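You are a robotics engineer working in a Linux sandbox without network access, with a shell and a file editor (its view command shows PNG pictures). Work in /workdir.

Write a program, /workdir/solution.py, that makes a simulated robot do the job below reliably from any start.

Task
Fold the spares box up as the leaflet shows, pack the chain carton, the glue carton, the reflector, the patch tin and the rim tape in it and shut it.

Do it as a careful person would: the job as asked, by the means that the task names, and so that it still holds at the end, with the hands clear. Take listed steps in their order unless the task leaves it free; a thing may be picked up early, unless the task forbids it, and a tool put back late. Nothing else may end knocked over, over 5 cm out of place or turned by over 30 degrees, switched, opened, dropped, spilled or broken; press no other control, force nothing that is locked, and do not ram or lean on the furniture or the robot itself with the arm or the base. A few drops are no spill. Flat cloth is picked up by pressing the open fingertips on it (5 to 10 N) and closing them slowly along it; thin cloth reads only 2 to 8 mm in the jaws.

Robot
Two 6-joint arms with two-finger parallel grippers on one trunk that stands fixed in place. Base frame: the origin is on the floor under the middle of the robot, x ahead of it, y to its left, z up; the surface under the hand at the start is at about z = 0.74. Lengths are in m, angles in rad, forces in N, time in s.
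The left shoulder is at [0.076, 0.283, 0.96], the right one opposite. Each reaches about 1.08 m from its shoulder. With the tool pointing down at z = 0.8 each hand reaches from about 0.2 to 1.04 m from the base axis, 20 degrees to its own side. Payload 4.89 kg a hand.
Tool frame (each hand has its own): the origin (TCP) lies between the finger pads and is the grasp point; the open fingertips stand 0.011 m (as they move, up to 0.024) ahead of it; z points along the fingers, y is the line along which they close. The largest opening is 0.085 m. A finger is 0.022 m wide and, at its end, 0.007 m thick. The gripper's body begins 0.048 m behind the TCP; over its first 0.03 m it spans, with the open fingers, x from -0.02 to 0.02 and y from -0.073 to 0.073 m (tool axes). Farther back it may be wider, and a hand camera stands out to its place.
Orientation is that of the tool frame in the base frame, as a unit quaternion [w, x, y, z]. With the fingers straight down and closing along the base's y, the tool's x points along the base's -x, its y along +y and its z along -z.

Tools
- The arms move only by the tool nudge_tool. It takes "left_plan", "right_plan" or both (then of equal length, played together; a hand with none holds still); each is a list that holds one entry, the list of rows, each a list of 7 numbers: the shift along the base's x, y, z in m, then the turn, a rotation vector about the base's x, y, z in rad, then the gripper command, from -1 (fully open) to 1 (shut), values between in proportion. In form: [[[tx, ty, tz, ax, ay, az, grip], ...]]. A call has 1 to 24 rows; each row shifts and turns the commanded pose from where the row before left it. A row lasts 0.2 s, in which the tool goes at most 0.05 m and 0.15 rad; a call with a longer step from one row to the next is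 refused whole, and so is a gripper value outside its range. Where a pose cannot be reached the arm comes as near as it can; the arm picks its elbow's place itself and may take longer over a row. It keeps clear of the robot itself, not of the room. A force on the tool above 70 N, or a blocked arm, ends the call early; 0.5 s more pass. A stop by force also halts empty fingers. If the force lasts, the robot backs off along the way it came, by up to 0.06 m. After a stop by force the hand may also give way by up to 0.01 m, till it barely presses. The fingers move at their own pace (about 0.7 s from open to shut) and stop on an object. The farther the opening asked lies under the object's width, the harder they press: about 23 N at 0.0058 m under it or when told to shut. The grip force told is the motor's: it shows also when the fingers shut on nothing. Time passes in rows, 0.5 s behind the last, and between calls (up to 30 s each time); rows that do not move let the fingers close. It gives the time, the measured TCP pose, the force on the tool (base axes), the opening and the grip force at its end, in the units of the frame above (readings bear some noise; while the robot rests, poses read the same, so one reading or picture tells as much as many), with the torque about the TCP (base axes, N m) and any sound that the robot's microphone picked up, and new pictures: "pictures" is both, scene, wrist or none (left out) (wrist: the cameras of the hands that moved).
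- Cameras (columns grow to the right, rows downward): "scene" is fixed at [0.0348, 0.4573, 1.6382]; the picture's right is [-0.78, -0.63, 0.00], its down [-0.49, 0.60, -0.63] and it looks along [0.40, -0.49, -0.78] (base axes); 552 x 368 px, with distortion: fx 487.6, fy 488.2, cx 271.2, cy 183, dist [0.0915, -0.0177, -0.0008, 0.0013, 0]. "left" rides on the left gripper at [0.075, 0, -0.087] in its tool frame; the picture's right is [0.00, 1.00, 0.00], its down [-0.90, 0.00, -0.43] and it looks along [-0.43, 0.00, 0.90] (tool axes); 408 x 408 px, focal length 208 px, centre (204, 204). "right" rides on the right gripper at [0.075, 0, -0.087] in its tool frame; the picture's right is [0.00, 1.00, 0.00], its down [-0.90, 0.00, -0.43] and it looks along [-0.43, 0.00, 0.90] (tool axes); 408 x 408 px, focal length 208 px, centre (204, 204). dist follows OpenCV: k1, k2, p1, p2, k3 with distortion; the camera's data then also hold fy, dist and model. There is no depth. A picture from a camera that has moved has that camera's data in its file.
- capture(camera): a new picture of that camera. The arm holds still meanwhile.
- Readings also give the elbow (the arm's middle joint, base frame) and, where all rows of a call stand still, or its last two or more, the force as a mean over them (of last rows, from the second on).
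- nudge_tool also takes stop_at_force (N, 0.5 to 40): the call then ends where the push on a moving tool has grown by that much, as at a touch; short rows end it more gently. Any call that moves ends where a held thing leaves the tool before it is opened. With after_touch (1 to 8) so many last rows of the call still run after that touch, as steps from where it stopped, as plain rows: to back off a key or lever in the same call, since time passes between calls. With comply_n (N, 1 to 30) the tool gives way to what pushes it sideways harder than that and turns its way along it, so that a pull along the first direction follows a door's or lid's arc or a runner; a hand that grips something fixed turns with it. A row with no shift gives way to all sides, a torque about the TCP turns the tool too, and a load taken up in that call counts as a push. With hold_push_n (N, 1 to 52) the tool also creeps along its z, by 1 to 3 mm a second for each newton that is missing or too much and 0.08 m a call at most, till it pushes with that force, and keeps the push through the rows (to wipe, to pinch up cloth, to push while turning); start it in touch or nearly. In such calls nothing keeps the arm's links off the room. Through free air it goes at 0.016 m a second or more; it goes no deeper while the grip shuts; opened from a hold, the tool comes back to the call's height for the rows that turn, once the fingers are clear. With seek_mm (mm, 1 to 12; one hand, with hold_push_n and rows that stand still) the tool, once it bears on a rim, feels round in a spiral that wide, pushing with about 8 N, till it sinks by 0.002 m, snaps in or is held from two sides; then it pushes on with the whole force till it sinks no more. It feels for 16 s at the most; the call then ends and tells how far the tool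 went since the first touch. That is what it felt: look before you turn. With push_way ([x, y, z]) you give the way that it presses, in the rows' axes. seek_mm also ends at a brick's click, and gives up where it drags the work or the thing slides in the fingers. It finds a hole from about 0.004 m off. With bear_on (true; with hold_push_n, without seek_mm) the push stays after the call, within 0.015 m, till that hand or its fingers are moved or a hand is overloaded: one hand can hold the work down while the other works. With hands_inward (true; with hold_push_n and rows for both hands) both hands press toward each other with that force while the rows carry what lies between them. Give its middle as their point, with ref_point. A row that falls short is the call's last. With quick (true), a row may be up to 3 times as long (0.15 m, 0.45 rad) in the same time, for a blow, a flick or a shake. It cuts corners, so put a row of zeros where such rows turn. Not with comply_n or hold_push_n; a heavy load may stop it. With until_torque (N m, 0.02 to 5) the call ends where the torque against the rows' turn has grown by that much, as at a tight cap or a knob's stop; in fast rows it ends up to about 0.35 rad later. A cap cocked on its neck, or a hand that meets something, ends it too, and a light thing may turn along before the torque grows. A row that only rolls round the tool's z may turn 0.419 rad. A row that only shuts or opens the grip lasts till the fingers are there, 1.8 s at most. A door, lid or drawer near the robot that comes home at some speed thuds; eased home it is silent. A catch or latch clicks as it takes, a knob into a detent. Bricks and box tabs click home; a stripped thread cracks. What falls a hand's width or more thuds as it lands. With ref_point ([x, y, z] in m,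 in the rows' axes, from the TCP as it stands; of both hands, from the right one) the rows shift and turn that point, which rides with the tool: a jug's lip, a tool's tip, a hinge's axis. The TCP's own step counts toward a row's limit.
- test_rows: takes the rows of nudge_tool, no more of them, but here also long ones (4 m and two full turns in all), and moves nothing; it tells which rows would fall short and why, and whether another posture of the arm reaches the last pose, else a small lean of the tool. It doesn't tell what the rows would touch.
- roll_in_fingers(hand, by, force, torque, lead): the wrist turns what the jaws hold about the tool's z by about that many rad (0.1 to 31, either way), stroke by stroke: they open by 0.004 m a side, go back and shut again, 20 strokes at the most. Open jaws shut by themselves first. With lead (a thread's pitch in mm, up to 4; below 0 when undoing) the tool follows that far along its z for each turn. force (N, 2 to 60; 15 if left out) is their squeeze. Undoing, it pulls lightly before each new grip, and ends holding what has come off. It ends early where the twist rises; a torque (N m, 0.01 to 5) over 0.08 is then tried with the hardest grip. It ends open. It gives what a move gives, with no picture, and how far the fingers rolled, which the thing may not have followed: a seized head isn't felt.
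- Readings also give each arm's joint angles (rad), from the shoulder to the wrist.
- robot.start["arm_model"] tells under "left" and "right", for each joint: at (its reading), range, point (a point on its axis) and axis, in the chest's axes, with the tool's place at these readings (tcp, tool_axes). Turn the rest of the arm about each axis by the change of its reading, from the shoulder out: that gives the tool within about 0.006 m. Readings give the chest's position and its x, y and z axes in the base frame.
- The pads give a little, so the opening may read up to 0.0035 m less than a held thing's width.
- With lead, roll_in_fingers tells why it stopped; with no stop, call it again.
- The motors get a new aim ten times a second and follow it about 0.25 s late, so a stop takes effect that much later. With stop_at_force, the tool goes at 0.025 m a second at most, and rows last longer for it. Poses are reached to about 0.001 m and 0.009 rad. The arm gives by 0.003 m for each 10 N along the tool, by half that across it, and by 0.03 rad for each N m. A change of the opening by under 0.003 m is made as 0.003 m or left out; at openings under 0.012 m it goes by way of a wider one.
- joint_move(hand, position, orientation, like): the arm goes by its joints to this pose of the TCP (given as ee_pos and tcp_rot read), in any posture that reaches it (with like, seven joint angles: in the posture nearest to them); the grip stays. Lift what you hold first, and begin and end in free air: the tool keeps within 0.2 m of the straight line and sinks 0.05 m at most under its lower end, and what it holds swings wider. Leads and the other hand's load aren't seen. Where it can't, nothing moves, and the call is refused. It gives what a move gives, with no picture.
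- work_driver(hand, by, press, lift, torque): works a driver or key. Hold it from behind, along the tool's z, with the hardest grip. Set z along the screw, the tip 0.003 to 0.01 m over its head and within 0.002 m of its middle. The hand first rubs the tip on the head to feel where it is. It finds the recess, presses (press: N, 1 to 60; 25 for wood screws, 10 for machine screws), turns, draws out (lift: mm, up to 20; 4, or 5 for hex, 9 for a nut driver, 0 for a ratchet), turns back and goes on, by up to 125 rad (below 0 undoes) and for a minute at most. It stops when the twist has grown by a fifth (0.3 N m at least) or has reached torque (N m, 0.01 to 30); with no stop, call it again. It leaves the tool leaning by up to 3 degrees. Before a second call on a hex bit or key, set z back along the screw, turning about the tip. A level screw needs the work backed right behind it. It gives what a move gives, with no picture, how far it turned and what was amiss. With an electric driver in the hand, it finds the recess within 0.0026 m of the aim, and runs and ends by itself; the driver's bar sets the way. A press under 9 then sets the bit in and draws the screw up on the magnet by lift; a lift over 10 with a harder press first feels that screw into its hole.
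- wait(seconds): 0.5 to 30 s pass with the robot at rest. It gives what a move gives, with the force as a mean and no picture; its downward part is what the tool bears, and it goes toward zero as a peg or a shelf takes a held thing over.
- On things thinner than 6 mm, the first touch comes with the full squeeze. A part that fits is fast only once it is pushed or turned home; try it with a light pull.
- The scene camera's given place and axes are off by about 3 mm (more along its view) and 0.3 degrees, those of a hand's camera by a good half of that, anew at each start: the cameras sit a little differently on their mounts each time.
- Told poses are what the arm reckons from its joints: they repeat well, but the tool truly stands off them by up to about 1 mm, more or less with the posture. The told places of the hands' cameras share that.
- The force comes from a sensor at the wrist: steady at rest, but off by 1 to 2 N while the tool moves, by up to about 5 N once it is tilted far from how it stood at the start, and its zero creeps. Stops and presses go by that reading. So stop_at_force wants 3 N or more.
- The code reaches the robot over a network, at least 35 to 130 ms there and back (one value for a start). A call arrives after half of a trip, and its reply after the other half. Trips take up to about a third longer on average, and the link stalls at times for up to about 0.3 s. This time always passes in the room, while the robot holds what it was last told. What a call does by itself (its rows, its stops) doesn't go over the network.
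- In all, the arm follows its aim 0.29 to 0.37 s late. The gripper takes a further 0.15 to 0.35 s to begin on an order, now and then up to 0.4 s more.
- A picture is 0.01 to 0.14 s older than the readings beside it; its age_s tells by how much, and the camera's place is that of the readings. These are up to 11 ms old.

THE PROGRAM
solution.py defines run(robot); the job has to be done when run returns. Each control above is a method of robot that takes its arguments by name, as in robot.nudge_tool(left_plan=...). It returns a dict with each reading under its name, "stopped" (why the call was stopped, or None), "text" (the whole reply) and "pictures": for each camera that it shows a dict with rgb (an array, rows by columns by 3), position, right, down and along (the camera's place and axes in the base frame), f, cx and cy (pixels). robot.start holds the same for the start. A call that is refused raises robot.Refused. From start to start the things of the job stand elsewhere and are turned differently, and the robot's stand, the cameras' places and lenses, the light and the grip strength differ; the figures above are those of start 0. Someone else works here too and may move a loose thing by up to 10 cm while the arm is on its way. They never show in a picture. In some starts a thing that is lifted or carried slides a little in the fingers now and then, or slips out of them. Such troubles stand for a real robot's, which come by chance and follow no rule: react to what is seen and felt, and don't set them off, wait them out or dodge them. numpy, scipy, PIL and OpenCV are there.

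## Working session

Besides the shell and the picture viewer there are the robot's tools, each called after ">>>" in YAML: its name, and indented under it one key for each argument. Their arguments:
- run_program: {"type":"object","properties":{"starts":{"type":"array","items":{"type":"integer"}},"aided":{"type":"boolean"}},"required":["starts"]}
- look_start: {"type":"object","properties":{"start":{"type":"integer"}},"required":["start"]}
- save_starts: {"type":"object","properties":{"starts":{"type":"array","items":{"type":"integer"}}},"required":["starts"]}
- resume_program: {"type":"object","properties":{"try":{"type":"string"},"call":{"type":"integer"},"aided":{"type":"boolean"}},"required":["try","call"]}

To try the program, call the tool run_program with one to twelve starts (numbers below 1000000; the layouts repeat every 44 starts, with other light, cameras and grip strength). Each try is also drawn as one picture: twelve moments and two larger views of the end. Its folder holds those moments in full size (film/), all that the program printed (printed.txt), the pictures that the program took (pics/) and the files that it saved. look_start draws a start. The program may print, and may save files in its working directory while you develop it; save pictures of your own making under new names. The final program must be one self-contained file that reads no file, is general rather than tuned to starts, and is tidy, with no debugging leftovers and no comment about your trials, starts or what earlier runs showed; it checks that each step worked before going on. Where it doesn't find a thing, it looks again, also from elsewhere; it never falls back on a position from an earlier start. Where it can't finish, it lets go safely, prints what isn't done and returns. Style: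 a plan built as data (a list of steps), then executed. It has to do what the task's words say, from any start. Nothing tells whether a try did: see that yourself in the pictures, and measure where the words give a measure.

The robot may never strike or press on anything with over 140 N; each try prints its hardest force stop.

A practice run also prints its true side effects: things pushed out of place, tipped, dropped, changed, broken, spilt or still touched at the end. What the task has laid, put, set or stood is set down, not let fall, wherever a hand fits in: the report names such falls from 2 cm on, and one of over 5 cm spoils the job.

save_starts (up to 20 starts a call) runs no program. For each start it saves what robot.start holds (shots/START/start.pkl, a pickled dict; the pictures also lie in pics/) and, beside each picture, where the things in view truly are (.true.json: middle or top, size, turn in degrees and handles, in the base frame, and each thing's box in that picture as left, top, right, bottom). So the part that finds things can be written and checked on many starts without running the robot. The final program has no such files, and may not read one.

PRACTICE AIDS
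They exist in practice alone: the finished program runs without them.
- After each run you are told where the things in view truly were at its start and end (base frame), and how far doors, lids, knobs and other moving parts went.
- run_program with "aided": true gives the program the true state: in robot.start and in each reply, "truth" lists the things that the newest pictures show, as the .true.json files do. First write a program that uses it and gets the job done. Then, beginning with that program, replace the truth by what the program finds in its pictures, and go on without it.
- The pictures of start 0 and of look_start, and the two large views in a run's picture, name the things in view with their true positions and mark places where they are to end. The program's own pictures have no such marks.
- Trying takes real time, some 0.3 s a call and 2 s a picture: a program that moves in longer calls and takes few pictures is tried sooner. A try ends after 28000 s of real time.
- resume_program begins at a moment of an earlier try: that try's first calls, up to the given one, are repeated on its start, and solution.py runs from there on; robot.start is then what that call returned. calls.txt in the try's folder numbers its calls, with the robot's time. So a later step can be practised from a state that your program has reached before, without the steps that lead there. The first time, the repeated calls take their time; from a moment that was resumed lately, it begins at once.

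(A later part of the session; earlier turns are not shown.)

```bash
                    for angles in ((60, 85), (45, 65), (30, 50), (22, 40))), step=8)
        rig.folds.update({'front wall': 40, 'wall top': 8, 'inner wall': 43})


class LockFront(Step):
    """Pinch the inner wall down over the ears, and press on the wall top till its tabs click."""
    number, title = 5, 'fold the wall top over and the inner wall down'
    pins, card = CurlFront.pins, CurlFront.card

    def ways(self):
        return list(product((1, -1), (Y, -Y)))

    @staticmethod
    def jaws(side, y, z, lean, gap):
        """Jaws across the wall near one of its ends, the outer finger's tip at y and z."""
        c, s = cos_sin(lean)
        return Spot(np.array([60 * side, y + gap / 2 * c, z + gap / 2 * s]), s * Y - c * Z,
                    side * X, gap)

    def on_wall(self, side, angle, lean, gap):
        c, s = cos_sin(angle)
        return self.jaws(side, FRONT - 45 * c - CARD / 2 * s, 45 * s + CARD / 2 * (1 - c), lean, gap)

    @staticmethod
    def on_top(side, camera, z):
        return Spot(np.array([-70 * side, -85, z]), 0.47 * side * X - Z, camera)

    def spots(self, side, _):
        return [self.jaws(side, -190, 56, 50, 85), self.jaws(side, -152, 24, 50, 85),
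                self.on_wall(side, 88, 60, 85), self.on_wall(side, 88, 0, 44)]

    def helper_spots(self, side, camera):
        return ([self.on_top(side, camera, z) for z in (45, 90)],
                [self.jaws(side, -93.5, 22, 0, 25)])

    def do(self, rig, hand, side, camera):
        hand.travel(self.jaws(side, -190, 56, 50, 85), height=140)
        hand.move(self.jaws(side, -152, 24, 50, 85), step=20)
        hand.move(*(self.on_wall(side, angle, 50 + (angle - 35) / 5.3, 85)
                    for angle in span(35, 88, 6)), step=8)
        for gap in (66, 46):
            hand.move(self.on_wall(side, 88, 60, gap), step=4)
        hand.move(*(self.on_wall(side, 88, lean, 44) for lean in span(50, 0, 10)))
        for gap, z in ((33, 36), (23, 27), (13, 22)):
            hand.move(self.jaws(side, -93.5, z, 0, gap), step=4)
        hand.move(self.jaws(side, -90.9, 21, 0, 5))
        rig.wait(0.5)
        note(rig, f'pinch {hand.opening():.1f}', hand, hand.other)
        if not 6 < hand.opening() < 13:
            raise Failed('the inner wall is not folded down')
        hand.other.travel(self.on_top(side, camera, 72), height=90)
        rig.clicks = 0
        for depth, gap in ((46, 13), (44, 20), (43, 25)):
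            hand.other.move(self.on_top(side, camera, depth), step=2)
            hand.grip(gap)
            note(rig, f'press {depth}', hand.other, hand)
            if rig.clicks >= 2:
                break
            hand.grip(5)
        hand.grip(25)
        hand.other.rise()
        hand.rise()
        if rig.clicks < 2:
            raise Failed('the tabs did not click into their slots')
        rig.folds.update({'front wall': 90, 'wall top': 86, 'inner wall': 93})


class RaiseBack(Step):
    """Swing the back wall upright by the lid's end, and let it sink as far as it will."""
    number, title = 7, 'fold the back wall up'
    pins = list(product((0, -30, 30), (-20, 0, 20)))
    card = np.vstack([TRAY, edge_points([-SIDE, 70, 110], [SIDE, 70, 110], [SIDE, 55, 170],
                                        [-SIDE, 55, 170], [-SIDE, 35, 260], [SIDE, 35, 260])])

    def ways(self):
        return [(Crease('flap', (x, BACK + WALL + LID), Y, 44.8, sign * Y),)
                for x in (0, -25) for sign in (1, -1)]

    @staticmethod
    def spot(crease, angle, radius=264):
        c, s = cos_sin(angle)
        return crease.spot(radius * c - WALL - LID, radius * s - 11.5)

    def spots(self, crease):
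        return [crease.outside(0)] + [self.spot(crease, angle) for angle in (25, 50, 75, 101)]

    def do(self, rig, hand, crease):
        crease.start(hand, 43)
        hand.move(*map(crease.at_edge, span(14, 35, 5)), step=4)
        hand.move(*(self.spot(crease, angle) for angle in span(6, 101, 2.5)), step=12)
        rig.wait(2)
        note(rig, 'back up', hand, hand.other)
        hand.move(*(self.spot(crease, angle) for angle in span(101, 20, 3)),
                  self.spot(crease, 18, 280), step=15)
        rig.folds.update({'back wall': 15, 'flap': 28})
        rig.headroom = 160


class ShutLid(Step):
    """Swing the lid over with one hand while the other steers the flap in behind the front."""
    number, title = 9, 'shut the lid'

    def ways(self):
        return [(-40, 45, X), (40, -45, X), (-40, 45, -X), (40, -45, -X)]

    @staticmethod
    def on_lid(x, wall, lid):
        """A leaning finger on the lid's outer face, at these angles of the two creases."""
        y, z, _ = (WALL * heading(wall) + 150 * heading(wall + lid)
                   + CARD / 2 * heading(wall + lid - 90))
        c, s = cos_sin(np.interp(wall + lid, [20, 60, 90, 180], [55, 45, 35, 15]))
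        return Spot(np.array([x, BACK + y + FINGER * c, CARD / 2 + z - FINGER * s]),
                    -s * Y - c * Z, Y)

    def behind(self, x, y):
        return self.on_lid(x, 17, 0)._replace(tip=np.array([x, y, 24.0]))

    @staticmethod
    def at_flap(x, y, camera):
        return Spot(np.array([x, y, 72.0]), 1.4 * Y - Z, camera)

    def spots(self, x, *_):
        return [self.behind(x, 350), raised(self.behind(x, 350), 160)] + [
            self.on_lid(x, *angles) for angles in ((17, 0), (55, 5), (90, 8), (90, 50), (90, 90))]

    def helper_spots(self, x, guide, camera):
        return ([self.at_flap(guide, y, camera) for y in (-125, -80)],
                [self.on_lid(x, 90, lid) for lid in (73, 80)])

    def do(self, rig, hand, x, guide, camera):
        hand.other.travel(self.at_flap(guide, -125, camera))
        look(rig, hand)
        hand.travel(self.behind(x, 350))
        hand.move(self.behind(x, 310), self.on_lid(x, 17, 0), step=8)
        note(rig, 'under', hand, hand.other)
        hand.move(*(self.on_lid(x, 0.92 * angle, 0.08 * angle) for angle in span(20, 97, 4)),
                  *(self.on_lid(x, 90, lid) for lid in span(10, 73, 4)), step=12)
        note(rig, 'lid73', hand, hand.other)
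        hand.other.move(self.at_flap(guide, -100, camera))
        hand.other.move(self.at_flap(guide, -80, camera), step=4)
        note(rig, 'guided', hand, hand.other)
        hand.move(self.on_lid(x, 90, 80), step=3)
        note(rig, 'lid80', hand, hand.other)
        hand.other.move(self.at_flap(guide, -125, camera))
        hand.move(self.on_lid(x, 90, 88), step=3)
        hand.move(self.on_lid(x, 90, 94), step=1, guard=10)
        note(rig, 'lid92', hand, hand.other)
        rig.wait(1)
        rig.folds.update({'back wall': 90, 'lid': 90})
        rig.park()
        look(rig, hand)


E
cat > f_plan.py <<'E'
# ---------------------------------------------------------------- who does what, and where

Setup = namedtuple('Setup', 'spare hand way pin')


@lru_cache
def pin_spots(step):
    """The leaning fingers that can hold the box for a step without touching its card."""
    spots = [Spot(np.array([x, y, 9.0]), -0.8 * heading(lean) - Z, -heading(lean))
             for (x, y), lean in product(step.pins, range(0, 360, 30))]
    box = Frame(0, 0, 0)
    card = np.c_[box.to_base(step.card[:, :3]), step.card[:, 3]]
    free = clearance(grippers(*poses_for(spots, box), 0), card) > 4
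    return [spot for spot, is_free in zip(spots, free) if is_free]


def setups(rig, step, box, pins=None):
    """The ways to do a step with the box in that place, each with its mm to spare."""
    for hand in (rig.right, rig.left):
        candidates = pin_spots(step) if step.pins and pins is None else (pins or {}).get(hand.other)
        holder = None
        for way in step.ways():
            arm, spare = hand.fits(step.spots(*way), box)
            spare = spare.min()
            if spare > 0 and step.helper_spots(*way):
                spots, meanwhile = step.helper_spots(*way)
                helper, room = hand.other.fits(spots, box)
                apart = clearance(helper, hand.fits(meanwhile, box)[0]) - Hand.APART
                spare = min(spare, room.min(), apart.min())
            if spare > 0 and not step.pins:
                yield Setup(spare, hand, way, None)
            elif spare > 0 and candidates:
                spheres, room = holder = holder or hand.other.fits(candidates, box)
                usable = [i for i, pin in enumerate(candidates)
                          if room[i] > 0 and step.allows(pin.tip[:2], *way)]
                if usable:
                    room = np.minimum(room[usable], clearance(spheres[usable], arm) - Hand.APART)
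                    if room.max() > 0:
                        yield Setup(min(spare, room.max()), hand, way,
                                    candidates[usable[room.argmax()]])


def best_setup(rig, step):
    """The roomiest way to do a step now; a hand that already holds the box stays if it can."""
    held = {hand: [hand.pin] for hand in rig.hands if hand.pin is not None and step.pins and any(
        np.allclose(np.r_[hand.pin.tip, hand.pin.along], np.r_[pin.tip, pin.along])
        for pin in pin_spots(step))}
    options = [setup for setup in setups(rig, step, rig.box, held) if setup.spare > 4]
    return max(options or setups(rig, step, rig.box), key=lambda setup: min(setup.spare, 25),
               default=None)


def hold(rig, hand, pin):
    """Pin the box to the table; the other hand looks on in case the box has moved."""
    rig.park()
    for _ in range(3):
        hand.travel(raised(pin, rig.headroom))
        seen = rig.box
        if look(rig, hand.other).distance(seen) > 8:
            return False
        hand.move(raised(pin, 75))
        height = hand.touch(raised(pin, 0), guard=5, step=3)
        if height is not None and height < 16:
            rig.wait(0.5)
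            hand.pin, hand.unloaded = pin, hand.force()
            hand.bear()
            hand.bear()
            return look(rig, hand.other, stay=True).distance(seen) < 8
    raise Failed('the box cannot be held down')


def side_grips(rig):
    """Grips on the top of a side wall that stands."""
    return [upright(sign * (SIDE + 1.5), 0, 32, camera, 30)
            for name, sign in (('near side', 1), ('far side', -1)) for camera in (Y, -Y)
            if rig.folds.get(name, 0) > 80]


def choose_place(rig, steps):
    """A place near by where as many as may be of the next steps can be done, and a grip."""
    moves = sorted(product(span(-90, 75, 15), span(-175, 125, 25), span(-40, 40, 8)),
                   key=lambda move: np.hypot(move[0], 0.6 * move[1]) + 1.5 * abs(move[2]))
    outline = footprint(rig.folds)
    back = rig.room.leaflet.axes[:, 1]
    order, best = list(steps), (0, None)

    def room_at(box):
        return rig.room.clearance(np.c_[box.to_base(outline), np.zeros(len(outline))])

    def possible(step, box):
        return any(setup.spare > 5 for setup in setups(rig, step, box))

    for move in moves:
        box = rig.box.shifted(*move)
        inward = 1000 * (box.to_base([[0, 0, 0], [0, 230, 0]]) - rig.first_box.origin) @ back
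        if inward[0] < -45 or inward[1] < -85 or room_at(box) < 6 or min(
                room_at(rig.box.toward(box, t)) for t in (0.3, 0.6)) < min(4, room_at(rig.box)):
            continue
        lacking = next((step for step in order if not possible(step, box)), None)
        if lacking:
            order.sort(key=lambda step: step is not lacking)
            if steps.index(lacking) <= best[0]:
                continue
        count = next((i for i, step in enumerate(steps) if lacking and not possible(step, box)),
                     len(steps))
        grips = [(min(hand.fits([grip, raised(grip, 110)], place)[1].min()
                      for place in (rig.box, box)), hand, grip)
                 for hand in rig.hands for grip in side_grips(rig)]
        spare, hand, grip = max(grips, key=lambda option: option[0], default=(0, None, None))
        if count > best[0] and spare > 0:
            best = count, (box, hand, grip)
            if not lacking:
                break
    if not best[1]:
        raise Failed('there is no room for the hands at the box')
    return best[1]


def slide(rig, box, hand, grip):
    """Take the box by a side wall and slide it to a new place."""
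    rig.park()
    seen = rig.box
    if look(rig, hand).distance(seen) > 8:
        return
    hand.travel(raised(grip, 70))
    if not hand.move(grip, step=5, guard=6) and 1.5 < hand.grip(0) < 6:
        poses = [poses_for([grip._replace(gap=0)], rig.box.toward(box, t))
                 for t in np.linspace(0, 1, 12)]
        hand.follow(*map(np.concatenate, zip(*poses)), step=8)
        rig.box = box
    hand.grip(30)
    look(rig, hand)


def prepare(rig, todo):
    """Get the box and the holding hand ready for the next step; return it and its setup."""
    for _ in range(8):
        for step in todo:
            setup = step.number == todo[0].number and best_setup(rig, step)
            if setup:
                break
        else:
            stage = [step for step in todo if (step.number < 7) == (todo[0].number < 7)]
            slide(rig, *choose_place(rig, stage))
            continue
        holder = setup.hand.other
        if setup.pin is None:
            holder.park()
            return step, setup
        if setup.pin is holder.pin or hold(rig, holder, setup.pin):
            return step, setup
    raise Failed('the box does not stay where it is needed')


# ---------------------------------------------------------------- the job

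PLAN = [
    FoldUp(2, 'near side', [(SIDE, y) for y in (0, 35, -35)], X, 53.5, top=155, seconds=8),
    FoldUp(2, 'far side', [(-SIDE, y) for y in (0, 35, -35)], -X, 53.5, top=155, seconds=8),
    FoldEar('far', 'back'),
    FoldEar('far', 'front'),
    FoldEar('near', 'back'),
    FoldEar('near', 'front'),
    CurlFront(),
    LockFront(),
    RaiseBack(),
    *map(Pack, SPARES),
    FoldUp(8, 'far wing', [(-WING, y) for y in (250, 215, 280)], -X, 46, top=160, seconds=4),
    FoldUp(8, 'near wing', [(WING, y) for y in (250, 215, 280)], X, 46, top=160, seconds=4),
    FoldUp(8, 'flap', [(x, BACK + WALL + LID) for x in (0, -35, 35)], Y, 44.8, top=165, seconds=4),
    ShutLid(),
]


def run(robot):
    rig, todo = Rig(robot), list(PLAN)
    try:
        survey(rig)
        while todo:
            step, setup = prepare(rig, todo)
            step.do(rig, setup.hand, *setup.way)
            todo.remove(step)
    except Failed as failure:
        print(f'Stopped: {failure}. Not done:', '; '.join(step.title for step in todo))
        return
    print('The box is folded, packed and shut.')
E
cat > c_model.py <<'E'
# ---------------------------------------------------------------- the blank's shape

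def both_halves(*points):
    """A panel's outline from the points of one half, as (along its crease, out from it)."""
    return [*points, *((-u, v) for u, v in reversed(points))]


def panels(folds):
    """Each panel's name and outline in the box's frame, with the creases at these angles."""
    found = {}

    def add(name, origin, along, out, up, outline):
        c, s = cos_sin(folds.get(name, 0))
        out, up = c * out + s * up, c * up - s * out
        found[name] = Panel(origin + np.array(outline) @ [along, out], up)
        return origin, out, up

    middle = CARD / 2 * Z
    add('floor', middle + FRONT * Y, X, Y, Z, both_halves((SIDE, 0), (SIDE, BACK - FRONT)))
    for side, sx in (('near', X), ('far', -X)):
        origin, out, up = add(f'{side} side', middle + SIDE * sx, Y, sx, Z,
                              both_halves((EAR, 0), (EAR, 53.5)))
        for end, sy in (('back', Y), ('front', -Y)):
            add(f'{side} {end} ear', origin + EAR * sy, out, sy, up,
                [(3.6, 0), (52, 0), (52, 48), (42, 58.6), (3.6, 58.6)])
    origin, out, up = add('front wall', middle + FRONT * Y, X, -Y, Z,
                          both_halves((103, 0), (103, WALL)))
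    origin, out, up = add('wall top', origin + WALL * out, X, out, up,
                          both_halves((99, 0), (99, WALL_TOP)))
    add('inner wall', origin + WALL_TOP * out, X, out, up,
        both_halves((99, 0), (96, 52), (73, 52), (73, 55), (39, 55), (39, 52)))
    origin, out, up = add('back wall', middle + BACK * Y, X, Y, Z,
                          both_halves((102, 0), (102, WALL)))
    origin, out, up = add('lid', origin + WALL * out, X, out, up, both_halves((98, 0), (98, LID)))
    add('flap', origin + LID * out, X, out, up, both_halves((92, 0), (80.5, 44.8)))
    for side, sx in (('near', X), ('far', -X)):
        add(f'{side} wing', origin + WING * sx, out, sx, up,
            [(6, 0), (10.3, 15), (23.3, 28), (40.3, 38), (55.3, 46), (148.3, 46), (166.3, 0)])
    return found


Panel = namedtuple('Panel', 'corners normal')


def footprint(folds):
    """Points along the edges of all panels."""
    return np.vstack([np.linspace(panel.corners, np.roll(panel.corners, 1, 0), 4).reshape(-1, 3)
                      for panel in panels(folds).values()])


def go_looking(rig, hand, target):
    """Bring a hand's camera over a point of the box's frame, clear of the other arm."""
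    home = unit(rig.box.to_local(hand.arm.base) * [1, 1, 0] - target * [1, 1, 0])
    spots = [Spot(target + offset * heading(way) + 250 * Z, -Z, camera, 85)
             for offset in (40, 100, 170, 250) for way in range(0, 360, 30)
             for camera in (heading(way), home)]
    spheres, spare = hand.fits(spots, rig.box)
    spare = np.minimum(spare, clearance(spheres, hand.other.spheres()) - 45)
    cost = [np.linalg.norm(spot.tip - 250 * Z - target - 60 * spot.camera)
            - 30 * spot.camera @ home for spot in spots] - np.minimum(spare, 60)
    if spare.max() < 0:
        raise Failed(f'the {hand.name} hand cannot get a view')
    hand.travel(spots[np.where(spare > 0, cost, np.inf).argmin()])


E
python3 - <<'E'
s=open('c_eyes0.py').read()
s=s[:s.index('def look(')]+'''def look(rig, hand, stay=False):
    if not stay: go_looking(rig, hand, (120 if 'back wall' in rig.folds and 'lid' not in rig.folds else 50) * Y)
    T = truth_of(rig, hand.name); keep(rig, hand, T)
    if 'spares box' not in T: T.update(truth_of(rig, 'scene', hand.other.name))
    if 'spares box' in T: rig.box = frame_from(T)
    log('  look', hand.name[0], rig.box.place.round(3), angles(T))
    return rig.box
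def room_from(rig, T):
    t = T['box leaflet']; a = np.radians(t['yaw']); f = Frame(*t['centre'][:2], a)
    if f.to_local(rig.box.origin)[1] > 0: f = Frame(*t['centre'][:2], a + np.pi)
    rig.room.leaflet = f.shifted(0, -96.5)
    t = T['spares board']; rig.room.board = Frame(*t['centre'][:2], np.radians(t['yaw']))
def survey(rig):
    A = {t['name'].replace('spares box ', ''): t for t in rig.reading['truth']}
    rig.box = rig.first_box = frame_from(A)
    rig.park(); T = truth_of(rig, 'scene'); A.update(T); keep(rig, None, T)
    for hand, targets in ((rig.right, (80 * Y, -130 * X)), (rig.left, (-300 * Y, -50 * Y))):
        for target in targets:
            go_looking(rig, hand, target); T = truth_of(rig, hand.name); A.update(T); keep(rig, hand, T)
        hand.park()
    room_from(rig, A)


'''
s=s.replace("turn(Z, y)","turn(y * Z)")
open('c_eyes0.py','w').write(s)
open('e_pack0.py','w').write('''Spare = namedtuple('Spare', 'name size place camera')
SPARES = [Spare('glue carton', (86, 26, 20), (-43, 7), X), Spare('reflector', (64, 36, 18), (-42, -42), -Y),
          Spare('rim tape', (50, 50, 17), (-38, 52), -Y), Spare('chain carton', (90, 46, 22), (40, -28), -Y),
          Spare('patch tin', (52, 52, 19), (38, 51), -Y)]
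class Pack(Step):
    def __init__(self, spare): self.spare, self.title, self.number = spare, f'pack the {spare.name}', 7.5 + SPARES.index(spare) / 100
    def ways(self): return [(self.spare.camera,), (-self.spare.camera,)]
    def spots(self, camera): return [upright(*self.spare.place, z, camera, self.spare.size[1]) for z in (7, 160)]
    def suits(self, rig, hand):
        spots = [upright(x, y, 60, unit(rig.room.board.to_local(hand.arm.base) * [1, 1, 0])) for x in (-50, 50) for y in (-110, 110)]
        return hand.arm.shape(*poses_for(spots, rig.room.board), 0)[1].min() > 0
    def do(self, rig, hand, camera):
        spare = self.spare; w = spare.size[1]
        go_looking(rig, hand, rig.box.to_local(rig.room.board.origin)); T = truth_of(rig, hand.name); keep(rig, hand, T)
        t = T[spare.name]; c = rig.box.to_local(t['centre']); x = heading(t['yaw']) @ rig.box.axes
        if x @ (rig.box.to_local(hand.arm.base) - c) < 0: x = -x
        hand.travel(upright(c[0], c[1], 90, x, w + 18)); T = truth_of(rig, hand.name); keep(rig, hand, T)
        c = rig.box.to_local(T[spare.name]['centre'])
        hand.move(upright(c[0], c[1], 14, x, w + 18)); g = hand.grip(w - 7)
        hand.travel(upright(*spare.place, 110, camera, w - 7), height=110); T = truth_of(rig, hand.name); keep(rig, hand, T)
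        if 'spares box' in T: rig.box = frame_from(T)
        hand.move(upright(*spare.place, 16, camera, w - 7)); z = hand.touch(upright(*spare.place, 3, camera, w - 7), step=2)
        log('  set', spare.name, round(g, 1), round(hand.opening(), 1), z and round(z, 1))
        hand.grip(w + 7); hand.rise(110)


''')
s=open('d_fold.py').read()
s=s.replace('''    def allows(self, pin, *way):
        return True
''','''    def allows(self, pin, *way):
        return True

    def suits(self, rig, hand):
        return True
''');open('d_fold.py','w').write(s)
s=open('f_plan.py').read()
s=s.replace("        for way in step.ways():\n","        for way in step.ways() if step.suits(rig, hand) else ():\n");open('f_plan.py','w').write(s)
s=open('z_dev.py').read()
s=s.replace("pic = _last['pictures'][hand.name]","name = hand.name if hand else 'scene'; pic = _last['pictures'][name]").replace("hand=hand.name, pic","hand=name, pic")
s=s[:s.index('def run(robot)')]+'''_slide = slide
def slide(rig, box, hand, grip):
    log('  slide', hand.name[0], rig.box.to_local(box.origin).round(0)[:2], round(np.degrees(box.place[2] - rig.box.place[2]))); _slide(rig, box, hand, grip)
def brief(setup):
    p = setup.pin
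    return f'{setup.hand.name[0]} sp{setup.spare:.0f}' + (f' pin{p.tip[:2].astype(int)}/{np.degrees(np.arctan2(-p.along[1], -p.along[0])):.0f}' if p else '')
def run(robot):
    if 'arm_model' not in robot.start: robot.start['arm_model'] = MODEL
    rig = Rig(robot); todo = list(PLAN)
    try:
        if 'resume' in globals(): todo = resume(rig)
        else: survey(rig)
        while todo and todo[0].number <= globals().get('LAST', 99):
            _step[0] = todo[0].title; c0 = _calls[0]
            step, setup = prepare(rig, todo); _step[0] = step.title
            log('>', step.title.replace('fold the ', ''), brief(setup), 'calls', c0, _calls[0])
            step.do(rig, setup.hand, *setup.way); todo.remove(step)
            if not isinstance(step, Pack): note(rig, 'done', setup.hand)
        log('FINISHED', 't', round(rig.reading['time']), 'calls', _calls[0], ' '.join(f'{k}={v:.0f}' for k, v in _seen.items()))
    except Failed as e: log('FAILED', e)
    except Exception: log(traceback.format_exc()[-700:])
    pickle.dump(_KEPT, open('kept.pkl', 'wb'))
'''
open('z_dev.py','w').write(s)
E
cat > ../mk.sh <<'E'
cd /workdir/src; cat a_base.py b_arm.py c_model.py ${EYES:-c_eyes0.py} d_fold.py ${PACK:-e_pack0.py} f_plan.py z_dev.py $1 > ../solution.py
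E
cat > ../fake.py <<'E'
"""kinematic dry run of solution.py over layouts, checked with the iterative model"""
import sys, os, time, numpy as np
os.chdir('/workdir/tmp'); sys.path.insert(0,'/workdir')
from vis import start, truth
import kin
from scipy.spatial.transform import Rotation as Rot
GUESS={15:{'spares board':([0.58,0.30],0)},30:{'spares board':([0.55,0.38],0)},18:{'box leaflet':([0.86,-0.12],-90)},40:{'box leaflet':([0.86,-0.2],-90)},19:{'box leaflet':([0.99,0.07],-46)},35:{'box leaflet':([1.0,0.09],-46)}}
def dry(i):
    G={}; exec(open('/workdir/solution.py').read(),G); L=[]; G['log']=lambda *a:L.append(' '.join(map(str,a))) if 'slide' in a[0] or VERB else None
    S=start(i); T=truth(i); worst=[999,999]
    for n,(c,y) in GUESS.get(i,{}).items(): T.setdefault(n,dict(name=n,centre=c,yaw=y))
    for sp in G['SPARES']: T.setdefault(sp.name,dict(T['spares board'],name=sp.name))
    class R:
        Refused=KeyError
        def __init__(s):
            s.start=dict(S); s.start['truth']=list(T.values()); s.r={k:v for k,v in S.items() if k!='pictures'}
            s.A={h:kin.Arm(S,h) for h in('left','right')}
            s.q={h:s.A[h].q0.copy() for h in s.A}; s.P={h:s.A[h].fk(s.q[h]) for h in s.A}; s.g={h:85 for h in s.A}; s.n=0; s.put()
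            s.start.update(s.r)
        def put(s):
            for h in s.A:
                p,M=s.P[h]; x,y,z,w=Rot.from_matrix(M).as_quat(); s.r[h+'_ee_pos']=p; s.r[h+'_tcp_rot']=[w,x,y,z]; s.r[h+'_finger_gap']=s.g[h]/1000
            s.r['text']=''; s.r['stopped']=None; return dict(s.r)
        def wait(s,**k): return s.put()
        def capture(s,**k): return s.put()
        def nudge_tool(s,left_plan=None,right_plan=None,**k):
            h,o=('left','right') if left_plan else ('right','left'); s.n+=1
            oth=s.A[o].spheres(s.q[o],s.g[o]/1000); rows=(left_plan or right_plan)[0]
            for j,row in enumerate(rows):
                p,M=s.P[h]; s.P[h]=(p+row[:3],Rot.from_rotvec(row[3:6]).as_matrix()@M); s.g[h]=(1-row[6])*42.5
                if j%3 and j<len(rows)-1: continue
                q=s.A[h].ik(*s.P[h],s.q[h])
                if q is None: raise G['Failed'](f'{h} IK q={s.q[h].round(2)}')
                s.q[h]=q; sp=s.A[h].spheres(q,s.g[h]/1000); c=1000*kin.clear(sp,oth); d=rig.room.clearance(np.vstack(sp[1:]))
                if c<worst[0]: worst[0]=c; where[0]=G['_step'][0]
                if d<worst[1]: worst[1]=d; where[1]=G['_step'][0]
            return s.put()
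    where=['','']
    def look(rig,hand,stay=False):
        if not stay: G['go_looking'](rig,hand,(120 if 'back wall' in rig.folds and 'lid' not in rig.folds else 50)*G['Y'])
        return rig.box
    def touch(s,spot,guard=4,step=1):
        z=8.6 if guard==5 else 0 if spot.tip[2]<0 else 7; s.move(G['raised'](spot,z)); return z
    def catch(c,hand,force,lift):
        hand.travel(c.outside(0)); hand.move(c.spot(c.width-5,0)); return 3,0,-20*c.out
    H=G['Hand']; grip0=H.grip
    def grip(s,gap): grip0(s,gap); s.rig.clicks=2; return max(gap,3)
    G['look']=look; H.touch=touch; H.force=lambda s:np.zeros(3); G['Crease'].catch=catch; G['note']=G['keep']=lambda *a:None; H.grip=grip; H.bear=lambda *a:None
    G['truth_of']=lambda *a:{k:v for k,v in T.items() if not k.startswith('spares box')}
    H.opening=lambda s:max(9,1000*float(s.read('finger_gap')))
    r=R(); rig=G['Rig'](r); todo=list(G['PLAN']); t0=time.time(); roles=''; tight=99
    try:
        G['survey'](rig)
        while todo:
            G['_step'][0]='pre '+todo[0].title; k=len(L); step,setup=G['prepare'](rig,todo); G['_step'][0]=step.title; roles+='|'*(len(L)>k)+setup.hand.name[0]; tight=min(tight,setup.spare)
            if VERB: L.append(step.title+' '+G['brief'](setup))
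            step.do(rig,setup.hand,*setup.way); todo.remove(step)
    except G['Failed'] as e: L.append(f"FAIL {G['_step'][0]}: {e}")
    return f"{i} {roles} n{r.n} {time.time()-t0:.0f}s sp{tight:.0f} arm {worst[0]:.0f}{'@'+where[0] if worst[0]<8 else ''} room {worst[1]:.0f}{'@'+where[1] if worst[1]<2 else ''} "+('\n' if VERB else ';').join(L).replace('  slide ','').replace('.]',']').replace('. ',' ')
VERB='-v' in sys.argv
if __name__=='__main__':
    from multiprocessing import Pool
    ids=[int(a) for a in sys.argv[1:] if a!='-v'] or range(44)
    with Pool(os.cpu_count()) as p:
        for l in p.imap(dry,ids): print(l,flush=True)
E
cd ..; cat > fk.sh <<'E'
OMP_NUM_THREADS=1 python3 fake.py $@ | sed 's/fold the //g; s/the \(left\|right\) hand/\1/g; s/  */ /g' | cut -c1-220
E
sh mk.sh; time sh fk.sh 31 0 37 2
```

```text
31 rrrlrlllrlllllrrrr n302 2s sp3 arm 14 room -23@pack the patch tin 
0 l|lrlr|lllrlllllr|lrr n364 11s sp5 arm 26 room -23@pack the patch tin l [ 30 -100] 8;l [-0 75] -8;l [-15 -75] -16
37 r|lrll|rlrrrrrrr|rrrr n356 7s sp3 arm 14 room -23@pack the patch tin l [-45 -0] 0;r [-90 100] 40;r [0 0] -16
2 rrrl|lrllrlllllrrrr n325 3s sp9 arm 22 room -23@pack the patch tin l [0 0] 32
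real	0m12.670s
user	0m22.712s
sys	0m0.514s
```

```bash
cd /workdir; ls; cat mk.sh fk.sh lg.sh; wc -l src/*
```

```text
dev.py
dev2.py
exp.py
fake.py
fk.sh
kin.py
lg.sh
lh.sh
log.txt
mk.sh
model.py
montage.py
pics
plan_dev.py
runs
shots
solution.py
src
start0
steps.py
stitch.py
tmp
vis.py
cd /workdir/src; cat a_base.py b_arm.py c_model.py ${EYES:-c_eyes0.py} d_fold.py ${PACK:-e_pack0.py} f_plan.py z_dev.py $1 > ../solution.py
OMP_NUM_THREADS=1 python3 fake.py $@ | sed 's/fold the //g; s/the \(left\|right\) hand/\1/g; s/  */ /g' | cut -c1-220
R=$(ls -d runs/* | tail -1); echo $R; cat $R/log.txt | sed "s/(array.*//; s/'//g; s/  */ /g; s/\[ /[/g" | sed "$1"
   94 src/a_base.py
  293 src/b_arm.py
   37 src/c_eyes0.py
   65 src/c_model.py
  352 src/d_fold.py
   26 src/e_pack0.py
  186 src/f_plan.py
   52 src/z_dev.py
 1105 total
```

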